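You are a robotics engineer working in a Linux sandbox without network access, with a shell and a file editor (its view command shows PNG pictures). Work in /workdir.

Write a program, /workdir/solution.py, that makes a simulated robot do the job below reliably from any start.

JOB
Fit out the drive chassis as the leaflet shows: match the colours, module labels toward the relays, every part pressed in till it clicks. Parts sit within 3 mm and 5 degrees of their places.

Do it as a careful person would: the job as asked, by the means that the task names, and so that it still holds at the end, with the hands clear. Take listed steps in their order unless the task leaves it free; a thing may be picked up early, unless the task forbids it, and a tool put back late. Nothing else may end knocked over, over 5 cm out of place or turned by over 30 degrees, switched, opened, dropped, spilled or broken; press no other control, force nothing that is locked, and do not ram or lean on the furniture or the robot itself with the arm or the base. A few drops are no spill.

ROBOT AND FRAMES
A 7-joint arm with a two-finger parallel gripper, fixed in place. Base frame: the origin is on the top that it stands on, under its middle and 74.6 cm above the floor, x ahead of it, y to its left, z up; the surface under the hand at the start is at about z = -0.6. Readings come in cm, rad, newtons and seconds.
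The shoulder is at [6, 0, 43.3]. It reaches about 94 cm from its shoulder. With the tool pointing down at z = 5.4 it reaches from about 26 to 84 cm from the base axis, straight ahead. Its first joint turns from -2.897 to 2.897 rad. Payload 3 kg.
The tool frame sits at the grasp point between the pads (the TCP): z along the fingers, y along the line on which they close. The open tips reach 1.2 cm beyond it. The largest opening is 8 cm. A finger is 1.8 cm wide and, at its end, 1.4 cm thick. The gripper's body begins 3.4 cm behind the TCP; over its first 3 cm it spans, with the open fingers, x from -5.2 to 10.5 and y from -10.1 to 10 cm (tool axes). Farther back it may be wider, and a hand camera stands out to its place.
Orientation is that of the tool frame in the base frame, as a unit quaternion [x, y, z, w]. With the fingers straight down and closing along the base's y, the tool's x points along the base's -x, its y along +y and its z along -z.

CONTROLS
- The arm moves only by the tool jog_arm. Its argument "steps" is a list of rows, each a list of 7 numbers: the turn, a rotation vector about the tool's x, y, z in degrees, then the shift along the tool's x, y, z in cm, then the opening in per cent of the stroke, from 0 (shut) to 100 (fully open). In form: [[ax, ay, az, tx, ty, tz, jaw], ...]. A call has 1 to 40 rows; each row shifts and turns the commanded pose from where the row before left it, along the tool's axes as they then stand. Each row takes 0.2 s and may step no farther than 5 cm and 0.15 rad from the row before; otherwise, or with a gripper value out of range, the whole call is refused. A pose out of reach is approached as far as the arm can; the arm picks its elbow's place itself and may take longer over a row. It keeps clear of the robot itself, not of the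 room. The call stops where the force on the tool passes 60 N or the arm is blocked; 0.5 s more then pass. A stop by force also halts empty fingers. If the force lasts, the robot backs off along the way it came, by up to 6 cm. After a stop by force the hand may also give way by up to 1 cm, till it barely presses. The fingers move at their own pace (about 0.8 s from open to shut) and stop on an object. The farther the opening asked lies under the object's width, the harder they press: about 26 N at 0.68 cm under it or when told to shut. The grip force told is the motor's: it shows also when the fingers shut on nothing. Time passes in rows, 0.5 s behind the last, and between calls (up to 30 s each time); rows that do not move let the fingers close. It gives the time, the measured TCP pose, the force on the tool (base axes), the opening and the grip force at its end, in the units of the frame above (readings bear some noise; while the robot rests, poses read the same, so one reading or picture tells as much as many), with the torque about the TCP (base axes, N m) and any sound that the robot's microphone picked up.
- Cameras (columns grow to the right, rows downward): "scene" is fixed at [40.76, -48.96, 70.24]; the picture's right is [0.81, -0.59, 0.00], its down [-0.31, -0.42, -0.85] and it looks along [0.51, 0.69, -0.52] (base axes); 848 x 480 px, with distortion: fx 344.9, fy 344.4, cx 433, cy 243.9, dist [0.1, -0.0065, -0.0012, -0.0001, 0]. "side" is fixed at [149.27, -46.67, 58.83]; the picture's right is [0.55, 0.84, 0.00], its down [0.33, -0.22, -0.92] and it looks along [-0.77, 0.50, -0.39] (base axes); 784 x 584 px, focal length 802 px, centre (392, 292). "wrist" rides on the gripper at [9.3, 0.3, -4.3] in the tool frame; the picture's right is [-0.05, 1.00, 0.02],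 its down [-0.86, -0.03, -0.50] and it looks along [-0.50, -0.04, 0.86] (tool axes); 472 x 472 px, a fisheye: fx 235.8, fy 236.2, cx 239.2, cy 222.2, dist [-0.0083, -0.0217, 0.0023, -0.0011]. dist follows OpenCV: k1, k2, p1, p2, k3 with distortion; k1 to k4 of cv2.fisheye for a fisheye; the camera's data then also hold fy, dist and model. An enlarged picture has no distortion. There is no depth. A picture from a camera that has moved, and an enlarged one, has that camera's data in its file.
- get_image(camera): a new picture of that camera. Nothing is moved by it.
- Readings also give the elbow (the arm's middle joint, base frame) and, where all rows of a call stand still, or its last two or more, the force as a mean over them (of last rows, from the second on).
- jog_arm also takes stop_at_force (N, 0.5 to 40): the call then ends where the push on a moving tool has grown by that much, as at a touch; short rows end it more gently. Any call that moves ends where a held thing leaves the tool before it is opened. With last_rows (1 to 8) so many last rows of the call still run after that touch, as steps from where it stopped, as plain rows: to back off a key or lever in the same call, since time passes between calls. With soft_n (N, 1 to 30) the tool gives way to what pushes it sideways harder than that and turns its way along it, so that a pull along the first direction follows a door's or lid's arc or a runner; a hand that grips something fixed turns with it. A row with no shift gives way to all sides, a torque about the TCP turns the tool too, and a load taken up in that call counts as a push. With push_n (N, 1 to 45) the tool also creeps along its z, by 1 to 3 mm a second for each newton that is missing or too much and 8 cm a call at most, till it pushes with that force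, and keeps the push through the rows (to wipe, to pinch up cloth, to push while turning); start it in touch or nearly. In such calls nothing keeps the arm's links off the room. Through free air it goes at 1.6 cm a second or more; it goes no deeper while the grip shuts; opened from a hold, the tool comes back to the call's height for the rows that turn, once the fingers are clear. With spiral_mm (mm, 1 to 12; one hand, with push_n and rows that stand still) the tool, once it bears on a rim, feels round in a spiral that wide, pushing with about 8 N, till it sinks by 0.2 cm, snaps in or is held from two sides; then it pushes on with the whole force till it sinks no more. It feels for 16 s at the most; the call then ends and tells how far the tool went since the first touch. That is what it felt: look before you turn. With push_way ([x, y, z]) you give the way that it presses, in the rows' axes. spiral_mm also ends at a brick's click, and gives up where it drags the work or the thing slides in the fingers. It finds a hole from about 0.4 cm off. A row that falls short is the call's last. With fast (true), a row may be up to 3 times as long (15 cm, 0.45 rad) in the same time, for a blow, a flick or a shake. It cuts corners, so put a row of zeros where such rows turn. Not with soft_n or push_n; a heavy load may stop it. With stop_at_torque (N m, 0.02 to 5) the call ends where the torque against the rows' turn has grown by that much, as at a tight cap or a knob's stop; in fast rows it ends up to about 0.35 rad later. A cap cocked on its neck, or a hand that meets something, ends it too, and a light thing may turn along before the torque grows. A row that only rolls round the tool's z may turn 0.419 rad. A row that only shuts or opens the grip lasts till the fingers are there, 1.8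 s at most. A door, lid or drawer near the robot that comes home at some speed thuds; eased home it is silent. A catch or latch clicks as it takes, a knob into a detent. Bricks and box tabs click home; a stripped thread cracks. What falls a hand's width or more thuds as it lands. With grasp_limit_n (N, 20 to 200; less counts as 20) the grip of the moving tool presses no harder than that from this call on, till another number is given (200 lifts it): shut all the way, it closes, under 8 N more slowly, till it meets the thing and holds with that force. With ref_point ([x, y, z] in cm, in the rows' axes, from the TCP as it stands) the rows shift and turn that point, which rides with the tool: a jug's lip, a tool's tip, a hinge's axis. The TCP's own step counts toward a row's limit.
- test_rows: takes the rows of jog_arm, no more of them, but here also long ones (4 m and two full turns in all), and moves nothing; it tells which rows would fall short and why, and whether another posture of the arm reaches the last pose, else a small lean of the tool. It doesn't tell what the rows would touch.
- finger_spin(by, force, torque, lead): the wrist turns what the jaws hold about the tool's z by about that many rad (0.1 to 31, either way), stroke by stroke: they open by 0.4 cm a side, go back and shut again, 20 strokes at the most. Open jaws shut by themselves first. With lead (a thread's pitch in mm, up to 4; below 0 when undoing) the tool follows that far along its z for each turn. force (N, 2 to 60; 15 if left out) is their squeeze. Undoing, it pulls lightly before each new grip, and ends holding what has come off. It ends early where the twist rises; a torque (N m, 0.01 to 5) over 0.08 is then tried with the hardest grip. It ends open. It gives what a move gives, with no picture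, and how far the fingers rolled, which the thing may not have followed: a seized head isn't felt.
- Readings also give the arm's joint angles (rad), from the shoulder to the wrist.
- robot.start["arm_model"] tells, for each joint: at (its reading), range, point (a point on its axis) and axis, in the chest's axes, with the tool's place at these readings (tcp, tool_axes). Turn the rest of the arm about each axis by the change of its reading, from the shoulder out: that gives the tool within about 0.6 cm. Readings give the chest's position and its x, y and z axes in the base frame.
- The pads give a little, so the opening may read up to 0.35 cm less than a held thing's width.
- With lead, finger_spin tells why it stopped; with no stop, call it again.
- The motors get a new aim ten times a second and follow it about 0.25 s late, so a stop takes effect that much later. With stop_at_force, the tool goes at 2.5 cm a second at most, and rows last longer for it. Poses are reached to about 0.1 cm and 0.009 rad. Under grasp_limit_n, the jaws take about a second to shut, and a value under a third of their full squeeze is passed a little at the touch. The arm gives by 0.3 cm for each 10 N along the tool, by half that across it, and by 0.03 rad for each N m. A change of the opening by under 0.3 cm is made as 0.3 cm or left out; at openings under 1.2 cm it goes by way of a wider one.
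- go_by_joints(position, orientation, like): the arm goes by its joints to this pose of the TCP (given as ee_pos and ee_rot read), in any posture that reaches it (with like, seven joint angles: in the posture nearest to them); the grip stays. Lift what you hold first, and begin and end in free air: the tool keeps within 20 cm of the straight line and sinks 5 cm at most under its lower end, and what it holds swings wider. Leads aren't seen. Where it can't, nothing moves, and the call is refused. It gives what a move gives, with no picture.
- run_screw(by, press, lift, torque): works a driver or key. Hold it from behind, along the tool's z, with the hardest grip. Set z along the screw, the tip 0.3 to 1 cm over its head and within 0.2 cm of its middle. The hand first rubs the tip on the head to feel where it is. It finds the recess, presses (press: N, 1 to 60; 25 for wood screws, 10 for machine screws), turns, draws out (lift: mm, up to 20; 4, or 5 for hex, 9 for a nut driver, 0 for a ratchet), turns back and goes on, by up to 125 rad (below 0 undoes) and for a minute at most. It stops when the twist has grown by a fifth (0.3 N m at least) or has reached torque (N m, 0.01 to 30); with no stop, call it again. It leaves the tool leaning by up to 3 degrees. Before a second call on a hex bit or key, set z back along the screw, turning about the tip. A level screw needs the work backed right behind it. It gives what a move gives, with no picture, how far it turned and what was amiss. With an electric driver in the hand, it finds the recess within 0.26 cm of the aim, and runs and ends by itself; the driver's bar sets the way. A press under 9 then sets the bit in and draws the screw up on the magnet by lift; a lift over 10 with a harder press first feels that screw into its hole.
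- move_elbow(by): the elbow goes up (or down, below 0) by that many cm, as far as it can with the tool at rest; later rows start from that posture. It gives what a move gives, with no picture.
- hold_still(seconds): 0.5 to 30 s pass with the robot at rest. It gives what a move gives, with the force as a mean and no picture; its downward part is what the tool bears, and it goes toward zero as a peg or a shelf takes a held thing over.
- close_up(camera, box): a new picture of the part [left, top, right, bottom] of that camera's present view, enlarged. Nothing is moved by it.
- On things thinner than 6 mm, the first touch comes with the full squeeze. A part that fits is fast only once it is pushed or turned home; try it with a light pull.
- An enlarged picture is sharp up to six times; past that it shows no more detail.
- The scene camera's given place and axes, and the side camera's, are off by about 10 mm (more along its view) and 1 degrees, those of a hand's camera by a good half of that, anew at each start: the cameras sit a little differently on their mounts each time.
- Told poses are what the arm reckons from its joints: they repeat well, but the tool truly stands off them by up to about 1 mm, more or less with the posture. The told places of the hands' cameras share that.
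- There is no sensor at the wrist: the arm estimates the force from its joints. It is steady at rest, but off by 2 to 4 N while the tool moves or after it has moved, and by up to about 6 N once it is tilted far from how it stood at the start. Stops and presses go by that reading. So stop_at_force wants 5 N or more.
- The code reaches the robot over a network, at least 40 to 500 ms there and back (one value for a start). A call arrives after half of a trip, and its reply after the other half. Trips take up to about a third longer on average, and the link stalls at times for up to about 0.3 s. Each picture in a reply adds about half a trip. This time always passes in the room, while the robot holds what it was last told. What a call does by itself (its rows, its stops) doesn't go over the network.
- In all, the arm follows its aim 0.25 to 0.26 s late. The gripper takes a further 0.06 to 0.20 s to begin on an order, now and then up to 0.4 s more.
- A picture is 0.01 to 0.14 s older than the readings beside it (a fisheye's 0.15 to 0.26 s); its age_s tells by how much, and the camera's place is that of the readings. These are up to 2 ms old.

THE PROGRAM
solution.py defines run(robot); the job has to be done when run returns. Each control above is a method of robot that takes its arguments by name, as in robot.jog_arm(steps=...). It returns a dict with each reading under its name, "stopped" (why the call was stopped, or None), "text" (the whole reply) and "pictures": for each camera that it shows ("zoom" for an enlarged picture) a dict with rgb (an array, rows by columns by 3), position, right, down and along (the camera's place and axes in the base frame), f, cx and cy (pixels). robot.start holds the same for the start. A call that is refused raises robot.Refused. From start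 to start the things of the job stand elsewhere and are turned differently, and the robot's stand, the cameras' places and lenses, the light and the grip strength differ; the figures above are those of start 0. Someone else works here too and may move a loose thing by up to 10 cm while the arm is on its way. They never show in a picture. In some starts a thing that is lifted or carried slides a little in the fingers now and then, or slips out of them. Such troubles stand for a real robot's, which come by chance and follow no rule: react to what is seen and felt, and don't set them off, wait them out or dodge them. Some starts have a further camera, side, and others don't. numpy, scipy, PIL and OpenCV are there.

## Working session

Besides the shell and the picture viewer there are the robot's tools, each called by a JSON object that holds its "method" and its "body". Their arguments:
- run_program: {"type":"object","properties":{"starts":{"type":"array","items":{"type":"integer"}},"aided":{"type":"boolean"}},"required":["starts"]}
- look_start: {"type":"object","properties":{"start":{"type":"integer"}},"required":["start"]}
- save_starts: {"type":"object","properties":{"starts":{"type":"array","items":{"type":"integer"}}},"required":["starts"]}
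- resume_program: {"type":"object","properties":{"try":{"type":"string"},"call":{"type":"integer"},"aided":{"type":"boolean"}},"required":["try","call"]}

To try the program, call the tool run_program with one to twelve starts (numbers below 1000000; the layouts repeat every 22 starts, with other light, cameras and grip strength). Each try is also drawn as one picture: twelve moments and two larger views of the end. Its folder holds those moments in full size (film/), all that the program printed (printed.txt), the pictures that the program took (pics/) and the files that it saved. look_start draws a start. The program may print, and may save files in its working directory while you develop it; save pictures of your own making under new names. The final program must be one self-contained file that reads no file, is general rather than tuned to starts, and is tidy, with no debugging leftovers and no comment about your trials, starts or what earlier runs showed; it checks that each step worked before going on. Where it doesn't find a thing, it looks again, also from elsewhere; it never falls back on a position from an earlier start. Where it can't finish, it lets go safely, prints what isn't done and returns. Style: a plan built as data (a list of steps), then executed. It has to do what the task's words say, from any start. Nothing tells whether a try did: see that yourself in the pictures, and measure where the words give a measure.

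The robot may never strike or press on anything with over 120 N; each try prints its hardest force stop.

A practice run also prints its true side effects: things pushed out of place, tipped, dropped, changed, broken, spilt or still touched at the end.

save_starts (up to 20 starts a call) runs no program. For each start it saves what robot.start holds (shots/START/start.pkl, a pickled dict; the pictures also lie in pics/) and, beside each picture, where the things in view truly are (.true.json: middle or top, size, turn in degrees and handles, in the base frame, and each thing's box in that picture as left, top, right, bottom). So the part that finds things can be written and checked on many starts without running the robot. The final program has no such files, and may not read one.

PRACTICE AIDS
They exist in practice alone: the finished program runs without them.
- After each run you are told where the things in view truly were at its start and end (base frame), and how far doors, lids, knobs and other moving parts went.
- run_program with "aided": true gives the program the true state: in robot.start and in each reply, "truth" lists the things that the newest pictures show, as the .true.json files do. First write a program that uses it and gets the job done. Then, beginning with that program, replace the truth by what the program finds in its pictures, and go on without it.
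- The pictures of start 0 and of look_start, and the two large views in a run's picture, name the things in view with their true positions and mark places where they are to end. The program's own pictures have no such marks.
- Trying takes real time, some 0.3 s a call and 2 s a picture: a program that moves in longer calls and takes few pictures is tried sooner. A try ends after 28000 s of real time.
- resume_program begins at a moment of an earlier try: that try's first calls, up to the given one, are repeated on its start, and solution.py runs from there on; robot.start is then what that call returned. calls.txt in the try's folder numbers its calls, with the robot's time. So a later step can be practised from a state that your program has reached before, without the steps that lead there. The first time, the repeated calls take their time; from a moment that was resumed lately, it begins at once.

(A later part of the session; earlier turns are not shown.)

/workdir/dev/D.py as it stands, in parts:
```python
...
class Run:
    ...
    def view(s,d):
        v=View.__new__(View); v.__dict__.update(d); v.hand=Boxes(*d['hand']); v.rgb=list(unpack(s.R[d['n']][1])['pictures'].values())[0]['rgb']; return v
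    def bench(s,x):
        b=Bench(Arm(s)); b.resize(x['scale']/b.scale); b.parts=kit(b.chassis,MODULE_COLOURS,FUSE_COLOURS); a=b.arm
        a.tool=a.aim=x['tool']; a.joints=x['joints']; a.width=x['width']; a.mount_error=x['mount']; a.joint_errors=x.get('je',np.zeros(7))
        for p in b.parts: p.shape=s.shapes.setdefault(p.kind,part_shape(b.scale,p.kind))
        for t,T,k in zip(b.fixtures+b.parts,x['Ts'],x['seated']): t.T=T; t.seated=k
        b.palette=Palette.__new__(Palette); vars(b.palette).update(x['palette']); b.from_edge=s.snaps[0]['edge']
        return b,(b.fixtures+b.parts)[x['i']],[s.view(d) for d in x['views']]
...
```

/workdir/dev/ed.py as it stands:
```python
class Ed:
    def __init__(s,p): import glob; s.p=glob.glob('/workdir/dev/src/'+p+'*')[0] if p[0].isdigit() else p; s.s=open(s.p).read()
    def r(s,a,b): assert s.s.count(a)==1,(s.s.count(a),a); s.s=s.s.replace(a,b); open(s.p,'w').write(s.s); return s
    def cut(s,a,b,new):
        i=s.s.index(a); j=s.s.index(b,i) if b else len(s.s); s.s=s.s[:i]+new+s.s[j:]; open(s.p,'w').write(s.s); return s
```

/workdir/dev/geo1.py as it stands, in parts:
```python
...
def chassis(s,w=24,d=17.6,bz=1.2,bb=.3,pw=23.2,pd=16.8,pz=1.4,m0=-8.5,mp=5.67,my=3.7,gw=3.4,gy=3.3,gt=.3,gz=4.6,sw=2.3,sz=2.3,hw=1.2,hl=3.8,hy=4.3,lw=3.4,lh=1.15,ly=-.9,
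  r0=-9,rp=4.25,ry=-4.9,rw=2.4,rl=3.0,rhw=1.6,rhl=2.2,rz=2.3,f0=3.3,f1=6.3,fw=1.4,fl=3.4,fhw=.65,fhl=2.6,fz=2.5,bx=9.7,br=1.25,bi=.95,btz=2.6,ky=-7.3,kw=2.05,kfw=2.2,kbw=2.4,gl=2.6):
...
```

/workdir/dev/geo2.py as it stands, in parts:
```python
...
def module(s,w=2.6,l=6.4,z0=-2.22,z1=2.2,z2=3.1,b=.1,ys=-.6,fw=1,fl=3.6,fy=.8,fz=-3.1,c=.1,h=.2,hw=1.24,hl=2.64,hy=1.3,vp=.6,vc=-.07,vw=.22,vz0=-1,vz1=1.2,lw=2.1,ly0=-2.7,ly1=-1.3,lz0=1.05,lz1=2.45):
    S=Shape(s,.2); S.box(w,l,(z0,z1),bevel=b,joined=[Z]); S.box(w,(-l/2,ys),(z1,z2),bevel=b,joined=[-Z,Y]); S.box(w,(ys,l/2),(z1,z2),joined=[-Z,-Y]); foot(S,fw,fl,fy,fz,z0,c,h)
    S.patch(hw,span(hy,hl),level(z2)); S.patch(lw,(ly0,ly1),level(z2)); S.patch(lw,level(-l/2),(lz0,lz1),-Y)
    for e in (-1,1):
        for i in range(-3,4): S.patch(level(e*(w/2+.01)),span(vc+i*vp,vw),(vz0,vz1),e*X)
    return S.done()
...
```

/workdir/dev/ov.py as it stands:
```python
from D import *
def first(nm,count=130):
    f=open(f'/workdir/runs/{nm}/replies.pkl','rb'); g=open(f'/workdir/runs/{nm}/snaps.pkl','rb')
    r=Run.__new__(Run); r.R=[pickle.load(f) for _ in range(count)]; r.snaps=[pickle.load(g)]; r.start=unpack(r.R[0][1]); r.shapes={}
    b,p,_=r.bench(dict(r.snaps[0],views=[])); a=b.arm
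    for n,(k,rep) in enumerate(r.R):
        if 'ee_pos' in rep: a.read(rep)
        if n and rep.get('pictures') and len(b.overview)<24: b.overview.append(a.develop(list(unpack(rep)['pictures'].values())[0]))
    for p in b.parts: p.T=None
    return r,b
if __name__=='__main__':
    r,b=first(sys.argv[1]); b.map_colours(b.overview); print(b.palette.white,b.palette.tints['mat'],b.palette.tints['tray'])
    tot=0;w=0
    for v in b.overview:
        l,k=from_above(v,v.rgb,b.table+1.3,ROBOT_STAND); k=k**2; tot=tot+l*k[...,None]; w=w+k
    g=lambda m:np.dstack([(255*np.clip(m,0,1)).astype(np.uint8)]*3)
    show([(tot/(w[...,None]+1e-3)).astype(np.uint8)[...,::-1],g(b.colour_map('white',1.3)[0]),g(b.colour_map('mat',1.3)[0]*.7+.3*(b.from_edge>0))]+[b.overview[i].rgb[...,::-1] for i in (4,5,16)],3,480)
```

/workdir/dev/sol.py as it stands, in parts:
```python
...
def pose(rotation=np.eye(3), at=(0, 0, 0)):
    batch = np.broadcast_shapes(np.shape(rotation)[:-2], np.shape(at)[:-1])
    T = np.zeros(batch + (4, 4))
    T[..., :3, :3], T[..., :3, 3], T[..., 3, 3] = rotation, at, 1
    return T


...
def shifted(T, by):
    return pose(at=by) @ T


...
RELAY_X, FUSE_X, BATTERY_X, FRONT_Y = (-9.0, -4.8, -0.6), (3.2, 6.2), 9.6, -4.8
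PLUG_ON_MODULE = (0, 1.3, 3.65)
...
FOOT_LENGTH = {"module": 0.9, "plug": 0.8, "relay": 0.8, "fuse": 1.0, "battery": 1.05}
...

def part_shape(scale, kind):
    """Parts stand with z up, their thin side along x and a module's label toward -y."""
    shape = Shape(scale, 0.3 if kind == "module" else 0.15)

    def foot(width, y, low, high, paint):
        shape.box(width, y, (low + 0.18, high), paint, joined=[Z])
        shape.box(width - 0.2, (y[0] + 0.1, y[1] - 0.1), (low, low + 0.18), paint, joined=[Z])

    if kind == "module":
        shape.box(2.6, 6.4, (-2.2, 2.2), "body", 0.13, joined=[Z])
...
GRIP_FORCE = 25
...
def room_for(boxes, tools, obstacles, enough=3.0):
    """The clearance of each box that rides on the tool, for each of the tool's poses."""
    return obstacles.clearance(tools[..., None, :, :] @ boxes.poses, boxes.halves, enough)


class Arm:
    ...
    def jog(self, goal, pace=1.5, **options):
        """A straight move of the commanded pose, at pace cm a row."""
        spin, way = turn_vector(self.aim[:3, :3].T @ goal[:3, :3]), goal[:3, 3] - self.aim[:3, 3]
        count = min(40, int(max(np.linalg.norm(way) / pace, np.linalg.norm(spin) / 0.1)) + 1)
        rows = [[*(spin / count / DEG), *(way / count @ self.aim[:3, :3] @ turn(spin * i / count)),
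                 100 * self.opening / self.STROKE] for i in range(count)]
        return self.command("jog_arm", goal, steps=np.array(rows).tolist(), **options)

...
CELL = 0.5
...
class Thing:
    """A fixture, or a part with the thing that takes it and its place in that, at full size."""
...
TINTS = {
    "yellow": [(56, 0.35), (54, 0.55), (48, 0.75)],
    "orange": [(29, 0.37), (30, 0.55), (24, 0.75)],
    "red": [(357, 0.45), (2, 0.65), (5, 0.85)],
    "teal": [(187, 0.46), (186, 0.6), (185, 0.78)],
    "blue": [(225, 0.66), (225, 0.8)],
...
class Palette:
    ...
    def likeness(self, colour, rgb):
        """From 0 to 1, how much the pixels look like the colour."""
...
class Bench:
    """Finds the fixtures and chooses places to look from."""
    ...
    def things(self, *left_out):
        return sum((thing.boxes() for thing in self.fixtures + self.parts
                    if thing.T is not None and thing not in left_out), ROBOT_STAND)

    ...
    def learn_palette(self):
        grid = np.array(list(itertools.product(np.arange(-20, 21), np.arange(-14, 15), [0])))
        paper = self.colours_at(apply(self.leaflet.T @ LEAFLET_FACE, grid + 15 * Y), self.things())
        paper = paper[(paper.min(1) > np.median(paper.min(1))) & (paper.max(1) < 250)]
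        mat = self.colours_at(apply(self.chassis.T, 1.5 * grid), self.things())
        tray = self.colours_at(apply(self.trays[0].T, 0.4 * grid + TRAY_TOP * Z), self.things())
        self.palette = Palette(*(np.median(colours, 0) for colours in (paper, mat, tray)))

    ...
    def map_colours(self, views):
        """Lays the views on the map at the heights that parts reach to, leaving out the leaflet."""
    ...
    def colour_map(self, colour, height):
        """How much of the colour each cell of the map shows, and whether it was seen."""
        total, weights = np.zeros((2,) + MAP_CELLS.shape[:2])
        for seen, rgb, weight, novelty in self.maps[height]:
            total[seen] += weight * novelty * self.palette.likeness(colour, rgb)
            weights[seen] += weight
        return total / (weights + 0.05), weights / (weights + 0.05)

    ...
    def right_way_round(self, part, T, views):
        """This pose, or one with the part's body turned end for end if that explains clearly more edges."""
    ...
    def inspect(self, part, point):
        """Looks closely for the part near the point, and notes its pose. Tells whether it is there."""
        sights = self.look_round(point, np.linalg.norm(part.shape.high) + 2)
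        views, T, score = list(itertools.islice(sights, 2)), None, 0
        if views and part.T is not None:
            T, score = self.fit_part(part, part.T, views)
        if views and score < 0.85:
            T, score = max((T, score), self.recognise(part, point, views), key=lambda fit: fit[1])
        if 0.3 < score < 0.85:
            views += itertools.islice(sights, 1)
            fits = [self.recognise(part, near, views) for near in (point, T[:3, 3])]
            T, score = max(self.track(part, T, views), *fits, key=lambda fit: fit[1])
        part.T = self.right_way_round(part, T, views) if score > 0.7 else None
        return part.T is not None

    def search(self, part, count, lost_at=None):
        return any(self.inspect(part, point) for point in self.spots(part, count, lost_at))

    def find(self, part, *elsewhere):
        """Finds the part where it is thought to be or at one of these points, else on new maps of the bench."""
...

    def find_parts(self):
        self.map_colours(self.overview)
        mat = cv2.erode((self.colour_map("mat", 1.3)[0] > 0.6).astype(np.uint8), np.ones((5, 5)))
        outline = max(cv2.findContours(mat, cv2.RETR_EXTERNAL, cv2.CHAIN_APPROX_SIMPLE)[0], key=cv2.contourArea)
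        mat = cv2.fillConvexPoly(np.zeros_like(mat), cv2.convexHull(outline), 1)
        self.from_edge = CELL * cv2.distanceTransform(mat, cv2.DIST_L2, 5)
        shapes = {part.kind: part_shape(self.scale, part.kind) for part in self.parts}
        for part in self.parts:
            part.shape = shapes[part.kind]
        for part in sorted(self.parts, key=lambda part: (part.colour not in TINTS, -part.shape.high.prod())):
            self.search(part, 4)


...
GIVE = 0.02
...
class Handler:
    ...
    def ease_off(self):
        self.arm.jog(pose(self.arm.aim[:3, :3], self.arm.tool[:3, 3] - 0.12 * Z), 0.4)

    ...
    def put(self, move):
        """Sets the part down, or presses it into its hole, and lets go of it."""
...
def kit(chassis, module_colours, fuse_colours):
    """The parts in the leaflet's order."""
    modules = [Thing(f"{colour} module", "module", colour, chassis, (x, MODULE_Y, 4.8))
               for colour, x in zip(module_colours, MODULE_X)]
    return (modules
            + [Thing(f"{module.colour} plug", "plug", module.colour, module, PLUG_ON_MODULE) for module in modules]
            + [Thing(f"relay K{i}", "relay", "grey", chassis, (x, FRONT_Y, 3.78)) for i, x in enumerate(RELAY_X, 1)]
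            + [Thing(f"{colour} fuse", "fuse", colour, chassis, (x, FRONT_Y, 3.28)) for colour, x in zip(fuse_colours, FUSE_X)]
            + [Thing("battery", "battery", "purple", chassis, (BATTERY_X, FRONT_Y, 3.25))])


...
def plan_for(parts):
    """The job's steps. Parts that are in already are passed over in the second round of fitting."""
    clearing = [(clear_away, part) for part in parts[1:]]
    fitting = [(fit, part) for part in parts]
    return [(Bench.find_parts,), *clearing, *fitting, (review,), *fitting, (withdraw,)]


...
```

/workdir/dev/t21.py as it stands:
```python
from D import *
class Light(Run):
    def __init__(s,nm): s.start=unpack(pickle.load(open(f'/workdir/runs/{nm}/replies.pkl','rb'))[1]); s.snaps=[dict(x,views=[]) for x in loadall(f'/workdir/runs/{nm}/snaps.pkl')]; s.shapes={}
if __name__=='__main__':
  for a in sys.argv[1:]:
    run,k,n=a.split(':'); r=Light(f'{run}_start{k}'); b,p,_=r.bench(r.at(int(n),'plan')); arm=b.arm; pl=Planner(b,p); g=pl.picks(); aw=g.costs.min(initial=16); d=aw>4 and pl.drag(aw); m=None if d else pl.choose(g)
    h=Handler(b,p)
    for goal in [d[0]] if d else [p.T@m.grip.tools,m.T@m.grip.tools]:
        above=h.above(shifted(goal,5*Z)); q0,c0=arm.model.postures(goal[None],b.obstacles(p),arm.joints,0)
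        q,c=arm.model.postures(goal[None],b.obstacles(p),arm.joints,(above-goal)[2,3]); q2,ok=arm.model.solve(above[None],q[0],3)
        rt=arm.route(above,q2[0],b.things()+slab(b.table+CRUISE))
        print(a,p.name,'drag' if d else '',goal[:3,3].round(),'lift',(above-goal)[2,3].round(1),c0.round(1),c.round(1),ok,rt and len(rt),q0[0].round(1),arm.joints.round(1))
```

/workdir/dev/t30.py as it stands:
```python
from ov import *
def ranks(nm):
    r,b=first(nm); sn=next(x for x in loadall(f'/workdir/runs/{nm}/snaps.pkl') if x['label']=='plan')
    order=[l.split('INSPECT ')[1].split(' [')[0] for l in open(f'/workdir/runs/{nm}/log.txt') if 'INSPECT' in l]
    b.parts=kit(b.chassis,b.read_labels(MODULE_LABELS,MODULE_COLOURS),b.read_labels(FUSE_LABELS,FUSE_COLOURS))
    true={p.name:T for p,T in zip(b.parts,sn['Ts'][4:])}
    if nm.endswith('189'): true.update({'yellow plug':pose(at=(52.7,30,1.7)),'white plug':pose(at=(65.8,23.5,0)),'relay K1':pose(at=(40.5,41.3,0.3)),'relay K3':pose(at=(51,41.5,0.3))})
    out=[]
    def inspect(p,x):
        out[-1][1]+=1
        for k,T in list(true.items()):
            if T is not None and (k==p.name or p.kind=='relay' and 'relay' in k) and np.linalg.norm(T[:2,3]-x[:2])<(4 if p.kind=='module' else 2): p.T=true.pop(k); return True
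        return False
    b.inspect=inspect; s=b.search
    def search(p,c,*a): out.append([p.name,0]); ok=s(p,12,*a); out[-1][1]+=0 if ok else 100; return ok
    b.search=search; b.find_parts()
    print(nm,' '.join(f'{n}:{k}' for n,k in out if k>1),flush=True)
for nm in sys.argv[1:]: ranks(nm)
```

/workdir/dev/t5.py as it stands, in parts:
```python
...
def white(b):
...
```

```bash
cd /workdir/dev; for r in 023_start190 020_start167 018_start144; do echo $r; grep -m26 "INSPECT\|PLAN" ../runs/$r/log.txt | grep -v "0.9. \[" | cut -c1-130 | head -16; done
```

```text
023_start190
[106] INSPECT yellow plug [42.5  -8.    1.01] 0.28 None
[112] INSPECT yellow plug [43.5  -8.5   2.91] 0.28 None
[130] INSPECT red fuse [40.5  64.5   1.01] 0.89 [40.98 64.48  0.33] up[1.   0.01 0.06]
[136] INSPECT blue fuse [38.   48.5   2.91] 0.86 [39.02 48.68  2.32] up[0.   0.01 1.  ]
[154] INSPECT relay K1 [68.    8.    1.01] 0.26 None
[166] INSPECT relay K2 [68.    8.    1.01] 0.27 None
[172] INSPECT relay K2 [ 59.   -12.     1.01] 0.16 None
[179] INSPECT relay K2 [44.5  57.    2.91] 0.88 [45.3  57.17  3.08] up[ 0.01 -0.01  1.  ]
[185] INSPECT relay K3 [68.    8.    1.01] 0.24 None
[191] INSPECT relay K3 [ 59.   -12.     1.01] 0.18 None
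[197] INSPECT relay K3 [65.5  -2.    2.91] 0.29 None
[203] INSPECT relay K3 [69.    2.5   1.01] 0.23 None
[213] INSPECT white plug [65.5  -2.    2.91] 0.49 None
[223] INSPECT white plug [47.   37.5   1.01] 0.74 None
[229] INSPECT white plug [ 59.5  -12.     1.01] 0.06 None
[235] INSPECT white plug [ 65.   -11.     1.01] 0.2 None
020_start167
[107] INSPECT orange plug [62.   41.    0.41] 0.75 None
[116] INSPECT orange plug [61.   40.5   2.31] 0.75 [62.12 41.72  0.03] up[ 1.   -0.01 -0.  ]
[132] INSPECT teal plug [60.   23.5   2.31] 0.84 [60.2  23.9   1.97] up[0.02 0.01 1.  ]
[138] INSPECT red fuse [35.5  33.5   0.41] 0.86 [36.25 33.8  -0.12] up[ 1.   -0.    0.06]
[147] INSPECT blue fuse [44.5  28.5   2.31] 0.82 None
[153] INSPECT blue fuse [53.5  35.5   2.31] 0.16 None
[159] INSPECT battery [44.5  38.5   2.31] 0.86 [44.88 39.2   2.79] up[-0.01  0.01  1.  ]
[168] INSPECT white module [ 48.   -30.5    0.75] 0.82 None
[178] INSPECT white module [40.5  41.    0.75] 0.39 None
[184] INSPECT white module [51.5  41.    0.75] 0.23 None
[190] INSPECT white module [66.   23.5   0.75] 0.25 None
[196] INSPECT relay K1 [53.5  24.5   2.31] 0.88 [52.77 23.97  2.45] up[0.01 0.01 1.  ]
[205] INSPECT relay K2 [40.   41.5   0.41] 0.81 [40.63 41.57  0.38] up[ 1.    0.05 -0.01]
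[211] INSPECT relay K3 [66.   23.5   0.41] 0.28 None
[220] INSPECT relay K3 [50.5  41.    0.41] 0.71 None
[229] INSPECT relay K3 [65.   24.    2.31] 0.48 None
018_start144
[97] INSPECT teal module [38.   18.    3.48] 0.66 None
[103] INSPECT teal module [38.5  59.5   1.08] 0.18 None
[109] INSPECT teal module [11.   55.    3.48] 0.1 None
[115] INSPECT teal module [ 9.   59.5   1.08] 0.03 None
[125] INSPECT orange plug [28.   79.    0.74] 0.86 [27.71 79.63  0.36] up[ 1.   -0.03 -0.01]
[143] INSPECT red fuse [13.5  62.    2.64] 0.89 [14.03 62.36  2.2 ] up[-0.02  0.01  1.  ]
[155] INSPECT battery [11.5  64.    2.64] 0.87 [11.31 64.39  3.27] up[0.02 0.   1.  ]
[171] INSPECT relay K1 [40.   71.    0.74] 0.27 None
[177] INSPECT relay K1 [18.5  47.    2.64] 0.88 [18.06 46.97  0.72] up[ 1.    0.03 -0.04]
[185] INSPECT relay K2 [40.   71.    0.74] 0.24 None
[198] INSPECT relay K3 [40.   71.    0.74] 0.25 None
[204] INSPECT relay K3 [30.5  53.5   0.74] 0.86 [30.78 53.82  0.72] up[ 1.   -0.   -0.02]
[236] INSPECT relay K1 [23.42 47.9   0.75] 0.88 [24.07 47.84  0.65] up[ 1.   -0.   -0.04]
[236] PLAN relay K3 NONE 356
[257] PLAN relay K3 NONE 380
[278] INSPECT relay K3 [27.26 51.59  0.73] 0.9 [26.95 51.35  0.69] up[ 1.    0.01 -0.01]
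```

```bash
cd /workdir/dev; export OMP_NUM_THREADS=1 OPENBLAS_NUM_THREADS=1; python3 - <<'E'
from ed import Ed
Ed('60').r('''        self.white = 255 * white / white.mean()
''','''        self.white, self.mat = 255 * white / white.mean(), mat
''').r('''    def fits(self, colour, rgb, shares):''','''    def balanced(self, rgb):
        """A picture's pixels without its own colour cast, going by the mat among them."""
        for _ in range(2):
            mat = rgb[::7][self.likeness("mat", rgb[::7]) > 0.1]
            gain = self.mat / np.median(mat, 0) if len(mat) > 100 else np.ones(3)
            rgb = rgb * (gain / gain.mean()).astype(np.float32)
        return rgb

    def fits(self, colour, rgb, shares):''')
Ed('70').r('''            layers.append((seen, laid[seen], weight[seen] ** 2 * (1 if view.fisheye is None else 0.3), novelty))
''','''            weight = weight[seen] ** 2 * (1 if view.fisheye is None else 0.3)
            layers.append((seen, self.palette.balanced(laid[seen]), weight, novelty))
''')
Ed('/workdir/dev/ov.py').r('''    for p in b.parts: p.T=None
''','''    for p in b.parts: p.T=None
    b.learn_palette()
''')
E
L=$(ls ../runs | grep -E "^0(18|20|22|23)_"); time (echo $L | xargs -n 21 -P2 python3 t30.py 2>&1 | sort > /tmp/new.txt); sed 's/relay K.:2//g' /tmp/new.txt | awk 'NF>1'; python3 ov.py 023_start190
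```

```text
018_start144 teal module:105   
018_start154 teal module:2 white module:4   
018_start159 relay K1:3 relay K2:3 relay K3:3
018_start163 relay K1:3 relay K2:3 relay K3:3
020_start165   relay K3:3
020_start166 relay K1:3 relay K2:3 relay K3:3
020_start167 blue fuse:105 white module:112  relay K2:3 relay K3:112
022_start176 teal module:2 white module:4   
023_start185 relay K1:3 relay K2:3 relay K3:3
023_start190  relay K2:3 relay K3:112 white plug:112
[252.903 256.678 255.419] [np.complex64(-0.22702472+0.15349655j)] [np.complex64(-0.37491363-0.21366684j)]
real	1m58.473s
user	3m40.261s
sys	0m13.477s
```

View /workdir/pics/m1.png

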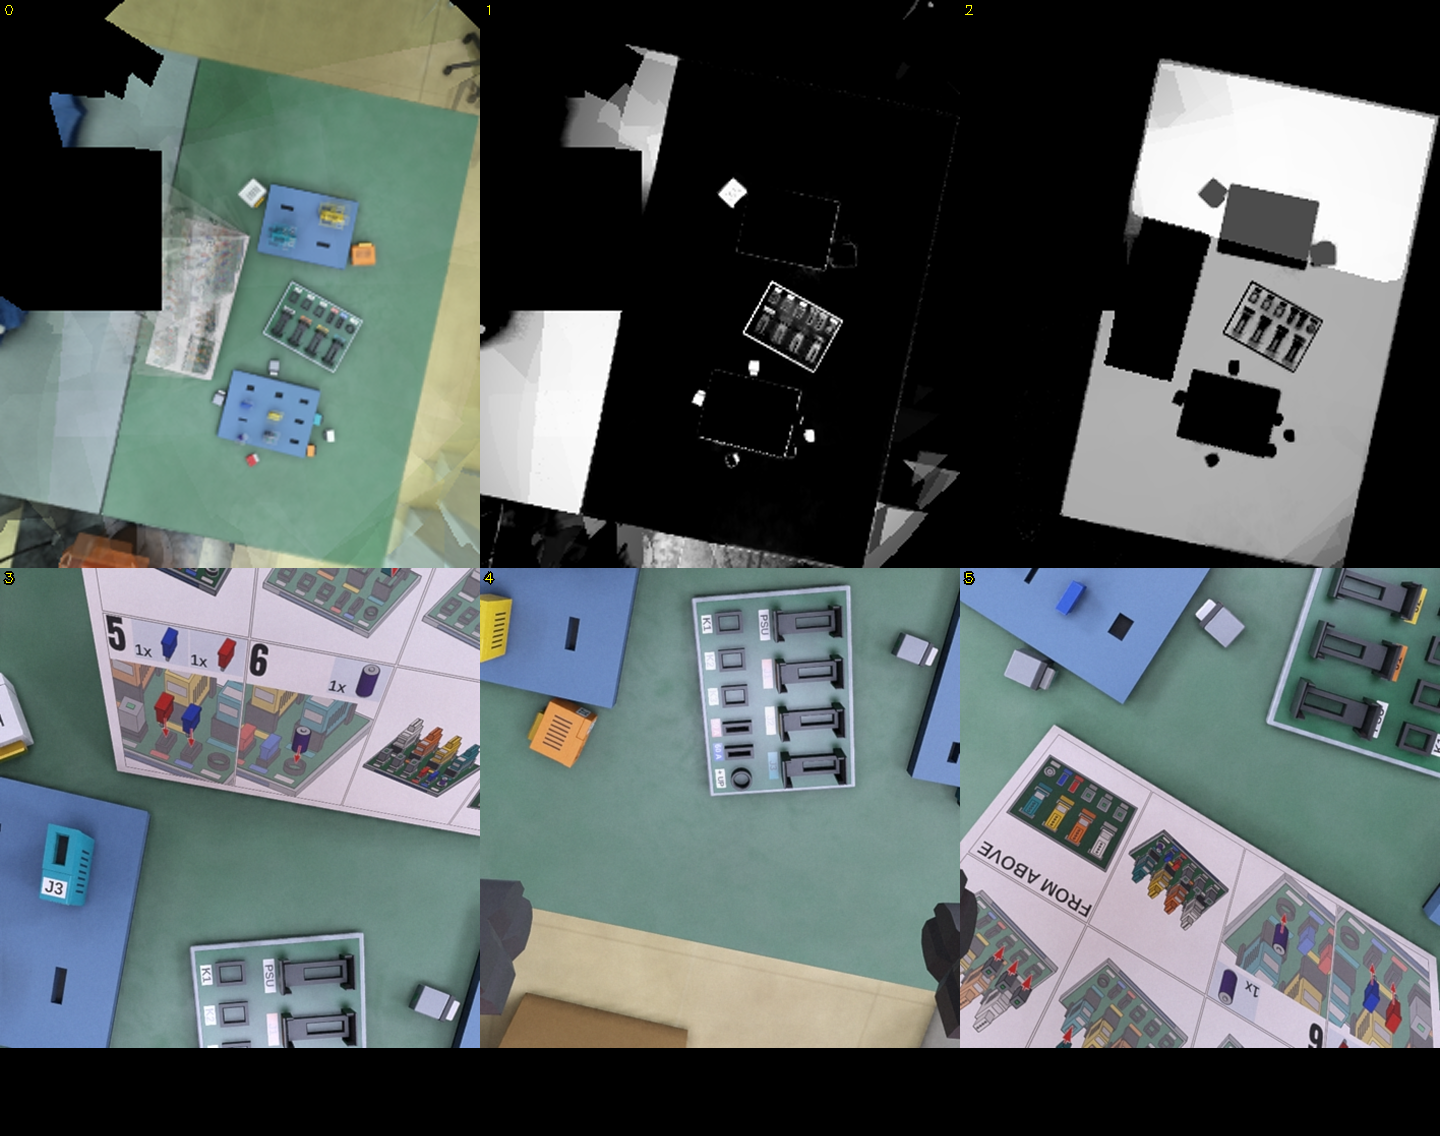

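```bash
cd /workdir/dev; export OMP_NUM_THREADS=1 OPENBLAS_NUM_THREADS=1; python3 - <<'E'
from ed import Ed
Ed('70').r('''        part.T = self.right_way_round(part, T, views) if score > 0.7 else None
        return part.T is not None
''','''        found = score > 0.7 and room_for(part.shape.solids[:1], T, self.things(part, *self.fixtures)).min() > -0.8
        part.T = self.right_way_round(part, T, views) if found else None
        return found
''').cut('''    def find_parts(self):''',None,'''    def map_bench(self):
        """Maps the colours of the first overview, and how far each cell is from the edge of the mat."""
        self.map_colours(self.overview)
        mat = cv2.erode((self.colour_map("mat", 1.3)[0] > 0.6).astype(np.uint8), np.ones((5, 5)))
        outline = max(cv2.findContours(mat, cv2.RETR_EXTERNAL, cv2.CHAIN_APPROX_SIMPLE)[0], key=cv2.contourArea)
        mat = cv2.fillConvexPoly(np.zeros_like(mat), cv2.convexHull(outline), 1)
        self.from_edge = CELL * cv2.distanceTransform(mat, cv2.DIST_L2, 5)


''')
Ed('90').r('''    return (modules
            + [Thing(f"{module.colour} plug", "plug", module.colour, module, PLUG_ON_MODULE) for module in modules]
            + [Thing(f"relay K{i}", "relay", "grey", chassis, (x, FRONT_Y, 3.78)) for i, x in enumerate(RELAY_X, 1)]
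            + [Thing(f"{colour} fuse", "fuse", colour, chassis, (x, FRONT_Y, 3.28)) for colour, x in zip(fuse_colours, FUSE_X)]
            + [Thing("battery", "battery", "purple", chassis, (BATTERY_X, FRONT_Y, 3.25))])
''','''    plugs = [Thing(f"{module.colour} plug", "plug", module.colour, module, PLUG_ON_MODULE) for module in modules]
    relays = [Thing(f"relay K{i}", "relay", "grey", chassis, (x, FRONT_Y, 3.78)) for i, x in enumerate(RELAY_X, 1)]
    fuses = [Thing(f"{colour} fuse", "fuse", colour, chassis, (x, FRONT_Y, 3.28))
             for colour, x in zip(fuse_colours, FUSE_X)]
    parts = modules + plugs + relays + fuses + [Thing("battery", "battery", "purple", chassis, (BATTERY_X, FRONT_Y, 3.25))]
    for part in parts:
        part.shape = part_shape(chassis.shape.scale, part.kind)
    return parts


def spot(bench, part):
    if not bench.search(part, 5):
        bench.find(part)
''').r('''    clearing = [(clear_away, part) for part in parts[1:]]
''','''    plainest_first = sorted(parts, key=lambda part: (part.colour not in TINTS, -part.shape.high.prod()))
    spotting = [(spot, part) for part in plainest_first]
    clearing = [(clear_away, part) for part in parts[1:]]
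''').r("[(Bench.find_parts,), *clearing,","[(Bench.map_bench,), *spotting, *clearing,")
Ed('20').r("def part_shape(","@cache\ndef part_shape(")
E
cat a21.py; grep -n "push True" ../runs/023_start188/log.txt | cut -c1-80 | head -20; cat lg
```

```text
import re,glob,numpy as np,sys
# force after ease_off, and rise overshoot
for r in sorted(sum((glob.glob(f'/workdir/runs/{p}_start*') for p in sys.argv[1:]),[])):
    L=[l for l in open(r+'/log.txt') if 'truth' not in l]
    T={int(l.split()[0]):float(l.split()[1]) for l in open(r+'/calls.txt') if l[0].isdigit()}
    for i,l in enumerate(L):
        if '  push ' in l and 'let go' in L[i+2]:
            g=lambda l:[np.array(x.split(),float) for x in re.findall(r'\[(.*?)\]',l)[1:3]]
            n=int(l[1:l.index(']')]); e=g(L[i-1]); a=g(L[i+1]); b=g(L[i+3])
            dt=max(T[k]-T[k-1] for k in range(n-3,n))
            if e[1][2]<-4 or abs(b[0][2]-e[0][2]-1.95)>.25: print(r[-12:],n,'F',e[1][2],'up %.2f %.2f'%(a[0][2]-e[0][2],b[0][2]-e[0][2]),'dt %.1f'%dt)
359:[397]   push True True peak 5.8 left -0.02
429:[462]   push True True peak 12.8 left 0.02
463:[493]   push True True peak 10.1 left 0.05
610:[657]   push True True peak 3.6 left -0.03
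717:[757]   push True True peak 29.2 left -0.08
852:[883]   push True True peak 27.9 left -0.07
894:[922]   push True True peak 31.7 left -0.11
997:[1018]   push True True peak 37.7 left -0.11
1076:[1092]   push True True peak 30.5 left -0.34
1211:[1222]   push True True peak 34.3 left -0.12
1433:[1456]   push True True peak 33.8 left 0.10
1479:[1499]   push True True peak 31.1 left -0.08
1556:[1571]   push True True peak 21.5 left -0.01
1601:[1613]   push True True peak 30.3 left -0.35
1661:[1673]   push True True peak 44.1 left -0.45
#!/bin/bash
# lg run from to [pattern-to-drop]
awk -v a=$2 -v b=$3 '{n=substr($1,2,length($1)-2)+0; if(substr($1,1,1)!="[") n=m; m=n; if(n>=a&&n<=b) print}' /workdir/runs/$1/log.txt | grep -vE "${4:-ZZZZ}" | sed 's/  */ /g' | cut -c1-${W:-170}
```

```bash
cd /workdir/dev; W=200 ./lg 023_start188 1448 1462; python3 a21.py 023 020; W=150 ./lg 023_start188 1492 1501;  W=150 ./lg 023_start188 390 398; W=150 ./lg 023_start188 1662 1675
```

```text
[1448] . jog 1 [44.92 45.57 6.01] F [-4. -4. 22.] w 1.96 21 
[1449] . jog 1 [44.89 45.56 5.97] F [-2. -4. 25.] w 1.96 21 
[1450] . jog 1 [44.89 45.56 5.97] F [-4. -3. 28.] w 1.96 21 
[1451] . jog 1 [44.87 45.54 5.96] F [-2. -3. 29.] w 1.96 21 
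[1452] . jog 1 [44.84 45.54 5.95] F [-3. -5. 34.] w 1.96 22 
[1453] . jog 1 [44.84 45.52 5.73] F [ 2. 2. 21.] w 1.96 22 
[1454] . jog 1 [44.83 45.54 5.42] F [-2. -4. 3.] w 1.96 28 heard: snap
[1455] . jog 1 [44.83 45.54 5.42] F [-4. -6. 8.] w 1.96 28 
[1456] . jog 4 [44.88 45.58 5.56] F [ -3. -6. -19.] w 1.96 28 
[1456] push True True peak 33.8 left 0.10
[1457] . jog 1 [44.9 45.61 5.67] F [-0. -1. -0.] w 2.86 0 
[1457] let go at [44.97 45.55 3.45] up[ 0. -0.01 1. ] in holder [ 0.03 -0.08 0.11] click True
[1458] . jog 6 [45.11 45.89 8.5 ] F [-1. -2. -1.] w 2.86 0 
[1459] . jog 4 [45.02 45.83 12.5 ] F [-1. 0. -1.] w 2.86 0 
[1460] CHECK relay K3 True 0.98
[1460] PLAN red fuse x-6/+0 o1.0 w1.16>seat:5 tcp[0. 0.57 2.02] to[42.86 48.53 2.86] 1844
[1461] . jog 1 [45.03 45.86 12.5 ] F [-1. -0. -2.] w 2.18 0 
[1462] . go_ 0 [36.09 53.28 12.03] F [ 0. -2. -2.] w 2.18 0 
023_start185 499 F 6.0 up -0.01 1.68 dt 0.8
023_start188 1222 F 7.0 up 0.00 1.69 dt 1.0
023_start188 1456 F -19.0 up 0.11 2.94 dt 1.8
[1492] . jog 1 [42.45 48.36 5.44] F [-4. -1. 21.] w 1.08 22 
[1493] . jog 1 [42.42 48.37 5.37] F [-2. -1. 24.] w 1.08 22 
[1494] . jog 1 [42.42 48.38 5.37] F [-4. -2. 27.] w 1.08 22 
[1495] . jog 1 [42.42 48.38 5.36] F [-3. -4. 29.] w 1.08 22 
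[1496] . jog 1 [42.41 48.38 5.35] F [-2. -3. 30.] w 1.08 22 
[1497] . jog 1 [42.44 48.32 4.91] F [-1. 1. 25.] w 1.1 23 heard: snap
[1498] . jog 1 [42.45 48.33 4.91] F [-3. -4. 31.] w 1.08 22 
[1499] . jog 4 [42.47 48.34 4.91] F [-2. 1. 5.] w 1.08 22 
[1499] push True True peak 31.1 left -0.08
[1500] . jog 1 [42.46 48.36 4.91] F [-2. 1. 2.] w 1.88 0 
[1500] let go at [42.79 48.52 2.79] up[ 0. -0. 1.] in holder [ 0.02 0.06 -0.08] click True
[1501] . jog 6 [42.41 48.26 6.65] F [-2. -1. -0.] w 1.88 0 
[390] . jog 10 15 [41.68 34.23 8.27] F [-1. 0. 0.] w 2.52 22 
[391] measure 0.93 d[ 0.02 -0.03 0.02] r[ 0.3 -0. -0. ] [42.39 34.6 7.95] up[-0. 0. 1.]
[392] refit chassis 0.85 d[-0.02 -0.01 0. ] r[ 0. -0. 0.]
[393] . jog 4 [41.63 34.31 7.58] F [-0. -0. -1.] w 2.52 22 
[394] . jog 2 [41.71 34.23 7.36] F [-0. -1. -0.] w 2.52 22 
[395] . jog 28 7 [41.7 34.26 4.58] F [-0. -2. -0.] w 2.52 23 heard: snap stopped in row 26: touch
[396] . jog 1 [41.7 34.26 4.58] F [-0. -5. 6.] w 2.52 22 
[397] . jog 1 [41.71 34.27 4.58] F [ 0. -5. 2.] w 2.52 22 
[397] push True True peak 5.8 left -0.02
[398] . jog 1 [41.63 34.33 4.5 ] F [-1. -2. -1.] w 3.72 0 
[398] let go at [42.42 34.64 4.26] up[-0. 0. 1.] in holder [-0.02 -0.02 -0.02] click True
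[1662] . jog 1 [38.63 54.21 5.48] F [-2. -4. 23.] w 1.46 58 
[1663] . jog 1 [38.62 54.2 5.48] F [-2. -2. 25.] w 1.46 58 
[1664] . jog 1 [38.62 54.2 5.45] F [-3. -3. 28.] w 1.46 58 
[1665] . jog 1 [38.62 54.2 5.44] F [-3. -3. 32.] w 1.46 58 
[1666] . jog 1 [38.62 54.21 5.43] F [-3. -4. 34.] w 1.46 58 
[1667] . jog 1 [38.61 54.21 5.43] F [-2. -4. 37.] w 1.46 58 
[1668] . jog 1 [38.6 54.2 5.43] F [-2. -2. 38.] w 1.46 58 
[1669] . jog 1 [38.6 54.2 5.43] F [-2. -3. 41.] w 1.46 58 
[1670] . jog 1 [38.59 54.21 5.42] F [-2. -2. 44.] w 1.46 58 
[1671] . jog 1 [38.53 54.3 5.01] F [ 1. 3. 36.] w 1.46 58 heard: snap
[1672] . jog 1 [38.52 54.31 5.01] F [-1. 2. 40.] w 1.46 58 
[1673] . jog 6 [38.54 54.33 5. ] F [2. 2. 0.] w 1.46 58 
[1673] push True True peak 44.1 left -0.45
[1674] . jog 1 [38.54 54.33 4.99] F [-1. -1. -0.] w 2.88 0 
[1674] let go at [38.6 54.19 2.34] up[ 0.01 -0. 1. ] in holder [ 0.24 -0.09 -0.47] click True
[1675] . jog 6 [38.47 54.2 6.92] F [-1. -1. -2.] w 2.88 0 
```

```bash
cd /workdir/dev; grep -h "push True" ../runs/023_*/log.txt ../runs/020_*/log.txt | awk '{print $NF}' | sort -n | uniq -c | tail -12 | tr '\n' ';'; echo; grep -n "push True.*left 0.\(09\|1\|2\)" ../runs/023_*/log.txt ../runs/020_*/log.txt | cut -c1-110; n=$(grep "push True.*left 0.\(1\|2\)" ../runs/023_start190/log.txt | head -1 | tr -d '[]' | awk '{print $1}'); W=130 ./lg 023_start190 $((n-4)) $((n+2))
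```

```text
     10 0.00;     24 0.01;     19 0.02;     13 0.03;     11 0.04;      9 0.05;      5 0.06;      4 0.07;      2 0.08;      2 0.09;      2 0.10;      1 0.12;
../runs/023_start183/log.txt:807:[813]   push True True peak 16.1 left 0.09
../runs/023_start185/log.txt:922:[969]   push True True peak 13.7 left 0.09
../runs/023_start188/log.txt:1433:[1456]   push True True peak 33.8 left 0.10
../runs/020_start167/log.txt:239:[325]   push True True peak 14.1 left 0.12
../runs/020_start167/log.txt:833:[865]   push True True peak 18.8 left 0.10
[1] . jog 3 [28.55 33.28 41.99] F [ 0. -0. 1.] w 8.0 0 
[2] . go_ 0 [57.22 -8.55 44.43] F [-1. 1. 0.] w 8.0 0 
```

```bash
cd /workdir/dev; grep "push True\|CHECK" ../runs/023_start190/log.txt | cut -c1-70 | sed -n 9,16p; for n in $(grep "push True" ../runs/023_start190/log.txt | sed -n 5,8p | tr -d '[]' | awk '{print $1}'); do W=110 ./lg 023_start190 $((n-3)) $n push; echo; done; W=110 ./lg 020_start167 322 326;  W=110 ./lg 020_start167 862 866
```

```text
[607]   push True True peak 13.0 left 0.01
[611]   CHECK white plug True 0.95
[697]   push True True peak 11.6 left -0.05
[701]   CHECK orange plug True 0.96
[729]   push True True peak 13.5 left 0.01
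[733]   CHECK yellow plug True 0.96
[816]   push True True peak 2.2 left 0.08
[820]   CHECK teal plug True 0.96
[604] . jog 1 [48.34 27.16 9.55] F [-1. 1. 8.] w 1.49 25 
[605] . jog 1 [48.35 27.17 9.29] F [ 0. -1. 8.] w 1.49 24 heard: snap
[606] . jog 1 [48.39 27.19 9.25] F [-3. -3. 13.] w 1.49 24 
[607] . jog 2 [48.37 27.18 9.25] F [-1. -1. 5.] w 1.49 25 

[694] . jog 1 [53.08 29.78 9.76] F [-2. -2. 10.] w 1.49 22 
[695] . jog 1 [53.08 29.76 9.35] F [ 0. -1. 8.] w 1.49 22 heard: snap
[696] . jog 1 [53.08 29.73 9.27] F [-0. -2. 12.] w 1.49 22 
[697] . jog 1 [53.09 29.73 9.27] F [-0. -1. 5.] w 1.49 22 

[726] . jog 1 [57.89 32.3 9.6 ] F [-0. -3. 7.] w 1.46 24 
[727] . jog 1 [57.87 32.3 9.4 ] F [-2. -1. 9.] w 1.46 29 heard: snap
[728] . jog 1 [57.87 32.3 9.39] F [-3. -1. 14.] w 1.46 30 
[729] . jog 2 [57.86 32.3 9.39] F [-0. -2. 6.] w 1.46 29 

[813] . jog 2 [62.44 35.05 10.74] F [-0. -0. 2.] w 1.48 24 
[814] . jog 17 7 [62.44 35.03 9.42] F [-1. -0. -2.] w 1.48 25 heard: snap stopped in row 15: touch
[815] . jog 1 [62.46 35.05 9.42] F [-1. -1. 2.] w 1.48 24 
[816] . jog 1 [62.46 35.04 9.42] F [-0. -0. 1.] w 1.48 24 

[322] . jog 1 [54.62 -5.2 4.67] F [ 1. 2. 13.] w 2.58 24 
[323] . jog 1 [54.62 -5.19 4.43] F [ 1. 2. 10.] w 2.58 24 heard: snap
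[324] . jog 1 [54.6 -5.19 4.35] F [ 0. 2. 14.] w 2.58 25 
[325] . jog 2 [54.6 -5.18 4.35] F [2. 0. 3.] w 2.58 24 
[325] push True True peak 14.1 left 0.12
[326] . jog 1 [54.49 -5.22 4.23] F [2. 1. 1.] w 3.78 0 
[326] let go at [55.33 -4.74 4.08] up[ 0. -0. 1.] in holder [ 0.03 -0.06 0.12] click True
[862] . jog 1 [49.52 4.59 9.56] F [-4. 2. 19.] w 1.5 23 
[863] . jog 1 [49.49 4.63 9.16] F [-0. 3. 10.] w 1.5 24 heard: snap
[864] . jog 1 [49.49 4.63 9.16] F [-1. 3. 17.] w 1.5 23 
[865] . jog 2 [49.51 4.63 9.16] F [-2. 2. 6.] w 1.5 23 
[865] push True True peak 18.8 left 0.10
[866] . jog 1 [49.5 4.63 9.15] F [0. 3. 0.] w 2.82 0 
[866] let go at [49.51 4.71 7.8 ] up[-0. 0. 1.] in holder [0.02 0.08 0.1 ] click True
```

```bash
cd /workdir/dev; python3 - <<'E'
from ed import Ed
Ed('85').cut('    def ease_off(self):','    def put(self, move):','''    def ease_off(self, rest):
        """Takes a push back as far as the force over its value at rest allows, so that it never becomes a pull."""
        arm = self.arm
        slack = pose(arm.aim[:3, :3], arm.tool[:3, 3] - 0.12 * Z)
        for _ in range(3):
            left, allowed = (slack - arm.aim)[2, 3], 0.035 * (arm.force - rest)[2]
            if min(left, allowed) > 0.08:
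                arm.jog(shifted(slack, min(allowed - left, 0) * Z), 0.4)
        arm.aim = slack

    def push(self, goal, hardest):
        """Pushes straight down in short steps till the part has clicked and bears. Tells whether it got to the goal.

        The grip stays light while the part may snap forward, so that it can give; it tightens near the goal.
        """
        arm, rest = self.arm, self.arm.force
        rim = FOOT_LENGTH[self.part.kind] * self.bench.scale - 0.12
        for _ in range(34):
            force, height = arm.force - rest, arm.tool[2, 3] - goal[2, 3]
            if force[2] > min(hardest, 10 if arm.clicked else hardest if height < rim else 18) or height < -1.6:
                break
            step = GIVE * force * (1, 1, 0) - (0.25 if force[2] < 12 else 0.15) * Z
            stopped = arm.jog(shifted(arm.aim, step), grasp_limit_n=GRIP_FORCE + int(100 * np.clip(0.3 - height, 0, 1)))
            if stopped and not arm.clicked:
                break
        self.ease_off(rest)
        return arm.clicked or arm.tool[2, 3] - goal[2, 3] < 0.25

''')
E
cat t27.py a18.py; n=$(grep -n "710\|stopped" ../runs/023_start188/log.txt | grep -v touch | head -3); echo "$n" | cut -c1-250
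```

```text
from t21 import *
import glob,re
T0=Planner.touches
def flat(s):
    t,c=T0(s); k=t[:,2,2]<-0.999; return t[k],c[k]
seen=set()
for d in sorted(glob.glob('/workdir/runs/02[023]_start*')):
    r=None; k=int(d.split('start')[1])
    for l in open(d+'/log.txt'):
        m=re.match(r"\[(\d+)\] DRAG (\w+ ?\w*) (\S+) \('\[(.*?)\] up\[(.*?)\]', array\(\[(.*?)\]",l)
        if not m or abs(float(m[5].split()[0]))<.1 or 'batt' in m[2]: continue
        r=r or Light(d.split('/')[-1])
        x=[x for x in r.snaps if x['n']==int(m[1]) and x['label']=='plan' and x['T'] is not None and np.linalg.norm(x['T'][:2,3]-np.array(m[4].split(),float)[:2])<4][-1]
        b,p,_=r.bench(x); pl=Planner(b,p); t,c=T0(pl); f=t[:,2,2]<-0.999
        Planner.touches=flat; dr=pl.drag(float(m[3])); dr2=dr or pl.drag(np.inf); Planner.touches=T0
        print(k,'L%d'%(k%22),m[1],p.kind,m[3],p.T[:3,3].round(),'flat: n',f.sum(),'cost %.1f'%c[f].min(initial=99),'pitched %.1f'%c[~f].min(initial=99),'was',np.array(m[6].split(','),float)[:2].round(1),'now',dr and dr[1][:2].round(1),'' if dr else dr2 and dr2[1][:2].round(1),flush=True)
import re,glob,numpy as np,sys
for r in sorted(sum((glob.glob(f'/workdir/runs/{p}_start*') for p in sys.argv[1:]),[])):
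    L=open(r+'/log.txt').read().split('\n')
    for i,l in enumerate(L):
        m=re.match(r"\[(\d+)\] DRAG (\w+ ?\w*) (\S+) \('\[(.*?)\] up\[(.*?)\]', array\(\[(.*?)\]",l)
        if not m: continue
        at=np.array(m[4].split(),float); way=np.array(m[6].split(','),float); up=np.array(m[5].split(),float)
        res=[];F=[];sb=''
        for k in L[i+1:]:
            if ' DRAG ' in k or ' PLAN ' in k: break
            if 'SETBACK' in k: sb+=k[-25:]
            mm=re.search(r'jog \d+ (18|30|25) \[.*?\] F \[(.*?)\]',k)
            if mm: F.append(np.array(mm[2].split(),float))
            if 'INSPECT' in k: res.append(k)
        if not res: continue
        mm=re.search(r'\] [\d.]+ \[(.*?)\] up',res[-1])
        end=np.array(mm[1].split(),float) if mm else at*np.nan
        print(r[-12:],m[1],m[2],m[3],'pitch',round(np.degrees(np.arcsin(up[0]))),'z',at[2].round(1),'way',np.linalg.norm(way).round(1),'miss',np.linalg.norm((at+way-end)[:2]).round(1),'Fz',np.median([f[2] for f in F]) if F else None,len(res),sb)
161:[209]    . jog 3 18.0 [17.58 44.65  3.03] F [-1. -2.  0.] w 0.0 0 stopped in row 3: the force on the tool passed its limit at 710 N (the readings are from after the stop)
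531:[585]    . go_ 0 [47.63 20.07 11.86] F [-1. -2.  0.] w 5.14 0 heard: thud stopped: the held thing left the tool
667:[710]    . go_ 0 [60.97 20.55 14.16] F [-2. -2. -1.] w 3.04 23 
```

```bash
cd /workdir/dev; W=170 ./lg 023_start188 198 218; grep -n "326 N" ../runs/016_start135/log.txt | cut -c1-200; n=$(grep "326 N" ../runs/016_start135/log.txt | head -1| tr -d '[]' | awk '{print $1}'); W=170 ./lg 016_start135 $((n-11)) $((n+1)) truth
```

```text
[198] . go_ 0 [27.85 59.08 13.42] F [-0. -1. -2.] w 0.02 0 
[199] . go_ 0 [22.85 53.31 13.99] F [-0. -1. -1.] w 0.02 0 
[200] . go_ 0 [18. 46.52 14.53] F [-1. -0. -0.] w 0.02 0 
[201] . go_ 0 [18.06 46.54 11.13] F [-1. -1. 0.] w 0.02 0 
[202] . hol 0 [18.05 46.53 11.16] F [-1. -1. 0.] w 0.02 0 
[203] sight 0.95 d[-0. 0.06 0.04] r[-0. -0. 0.3]
[204] . jog 13 12 [18.09 46.67 5.03] F [-3. -1. -0.] w 0.02 0 
[205] sight 0.93 d[-0. 0.02 0.03] r[-0. 0. -0.2]
[206] . jog 1 [18.09 46.67 4.79] F [-3. -0. -0.] w 0.02 0 
[207] . jog 19 7 [18.07 46.73 3.26] F [-2. -1. 0.] w 0.02 0 stopped in row 17: touch
[208] . jog 1 18.0 [18.08 46.72 3.25] F [-3. -1. 7.] w 0.04 1 
[209] . jog 3 18.0 [17.58 44.65 3.03] F [-1. -2. 0.] w 0.0 0 stopped in row 3: the force on the tool passed its limit at 710 N (the readings are from after the stop)
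[210] . jog 6 [17.64 44.64 5.09] F [-1. -3. -1.] w 0.0 0 
[211] . jog 6 [17.56 44.69 11.61] F [-0. -1. -2.] w 0.0 0 
[212] . go_ 0 [20.78 55.53 16.45] F [-0. -2. -0.] w 0.0 0 
[213] . hol 0 [20.77 55.53 16.44] F [-0. -2. -0.] w 0.0 0 
[215] . go_ 0 [14.31 62.65 16.43] F [-1. -1. -1.] w 0.0 0 
[216] . hol 0 [14.28 62.7 16.49] F [-1. -0. -1.] w 0.0 0 
[218] . go_ 0 [23.92 51.03 16.48] F [-2. -0. -1.] w 0.0 0 
1343:[1069]    . jog 9 7 [ 8.89 43.46  1.78] F [-1.  1.  2.] w 0.0 36 stopped in row 4: the force on the tool passed its limit at 326 N (the readings are from after the stop)
[1058] . jog 1 [38.55 47.05 4.9 ] F [-6. -0. -2.] w 2.48 0 
[1058] let go at [38.07 46.52 2.86] up[0. 0. 1.] in holder [-0.02 -0.08 0.1 ] click True
[1059] . jog 6 [38.59 46.99 6.9 ] F [-5. -1. -4.] w 2.48 0 
[1060] . jog 4 [38.51 46.99 10.92] F [-4. -2. -4.] w 2.48 0 
[1061] CHECK relay K3 True 0.96
[1061] DRAG red fuse inf ('[ 9.13 43.29 1.5 ] up[-0.34 0. -0.94]', array([-2.95, -0.52, 0. ]))
[1062] . jog 1 [38.56 46.99 10.91] F [-4. -2. -4.] w 0.0 36 
[1063] . go_ 0 [ 9.08 43.25 12.97] F [-0. 1. -4.] w 0.0 36 
[1064] . go_ 0 [ 9.19 43.32 11. ] F [-2. 0. -4.] w 0.0 36 
[1065] . hol 0 [ 9.19 43.3 10.99] F [-3. 0. -4.] w 0.0 36 
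[1066] sight 0.96 d[-0.34 0.16 -0.09] r[-0. -0. -5.5]
[1067] . jog 15 12 [ 9.13 43.33 3.48] F [-4. 0. -4.] w 0.0 37 
[1068] . jog 23 7 [ 9.13 43.3 1.57] F [-2. 1. -4.] w 0.0 36 stopped in row 19: touch
[1069] . jog 9 7 [ 8.89 43.46 1.78] F [-1. 1. 2.] w 0.0 36 stopped in row 4: the force on the tool passed its limit at 326 N (the readings are from after the stop)
[1070] . jog 6 [ 8.82 43.35 3.65] F [-3. 0. -6.] w 0.0 0 
```

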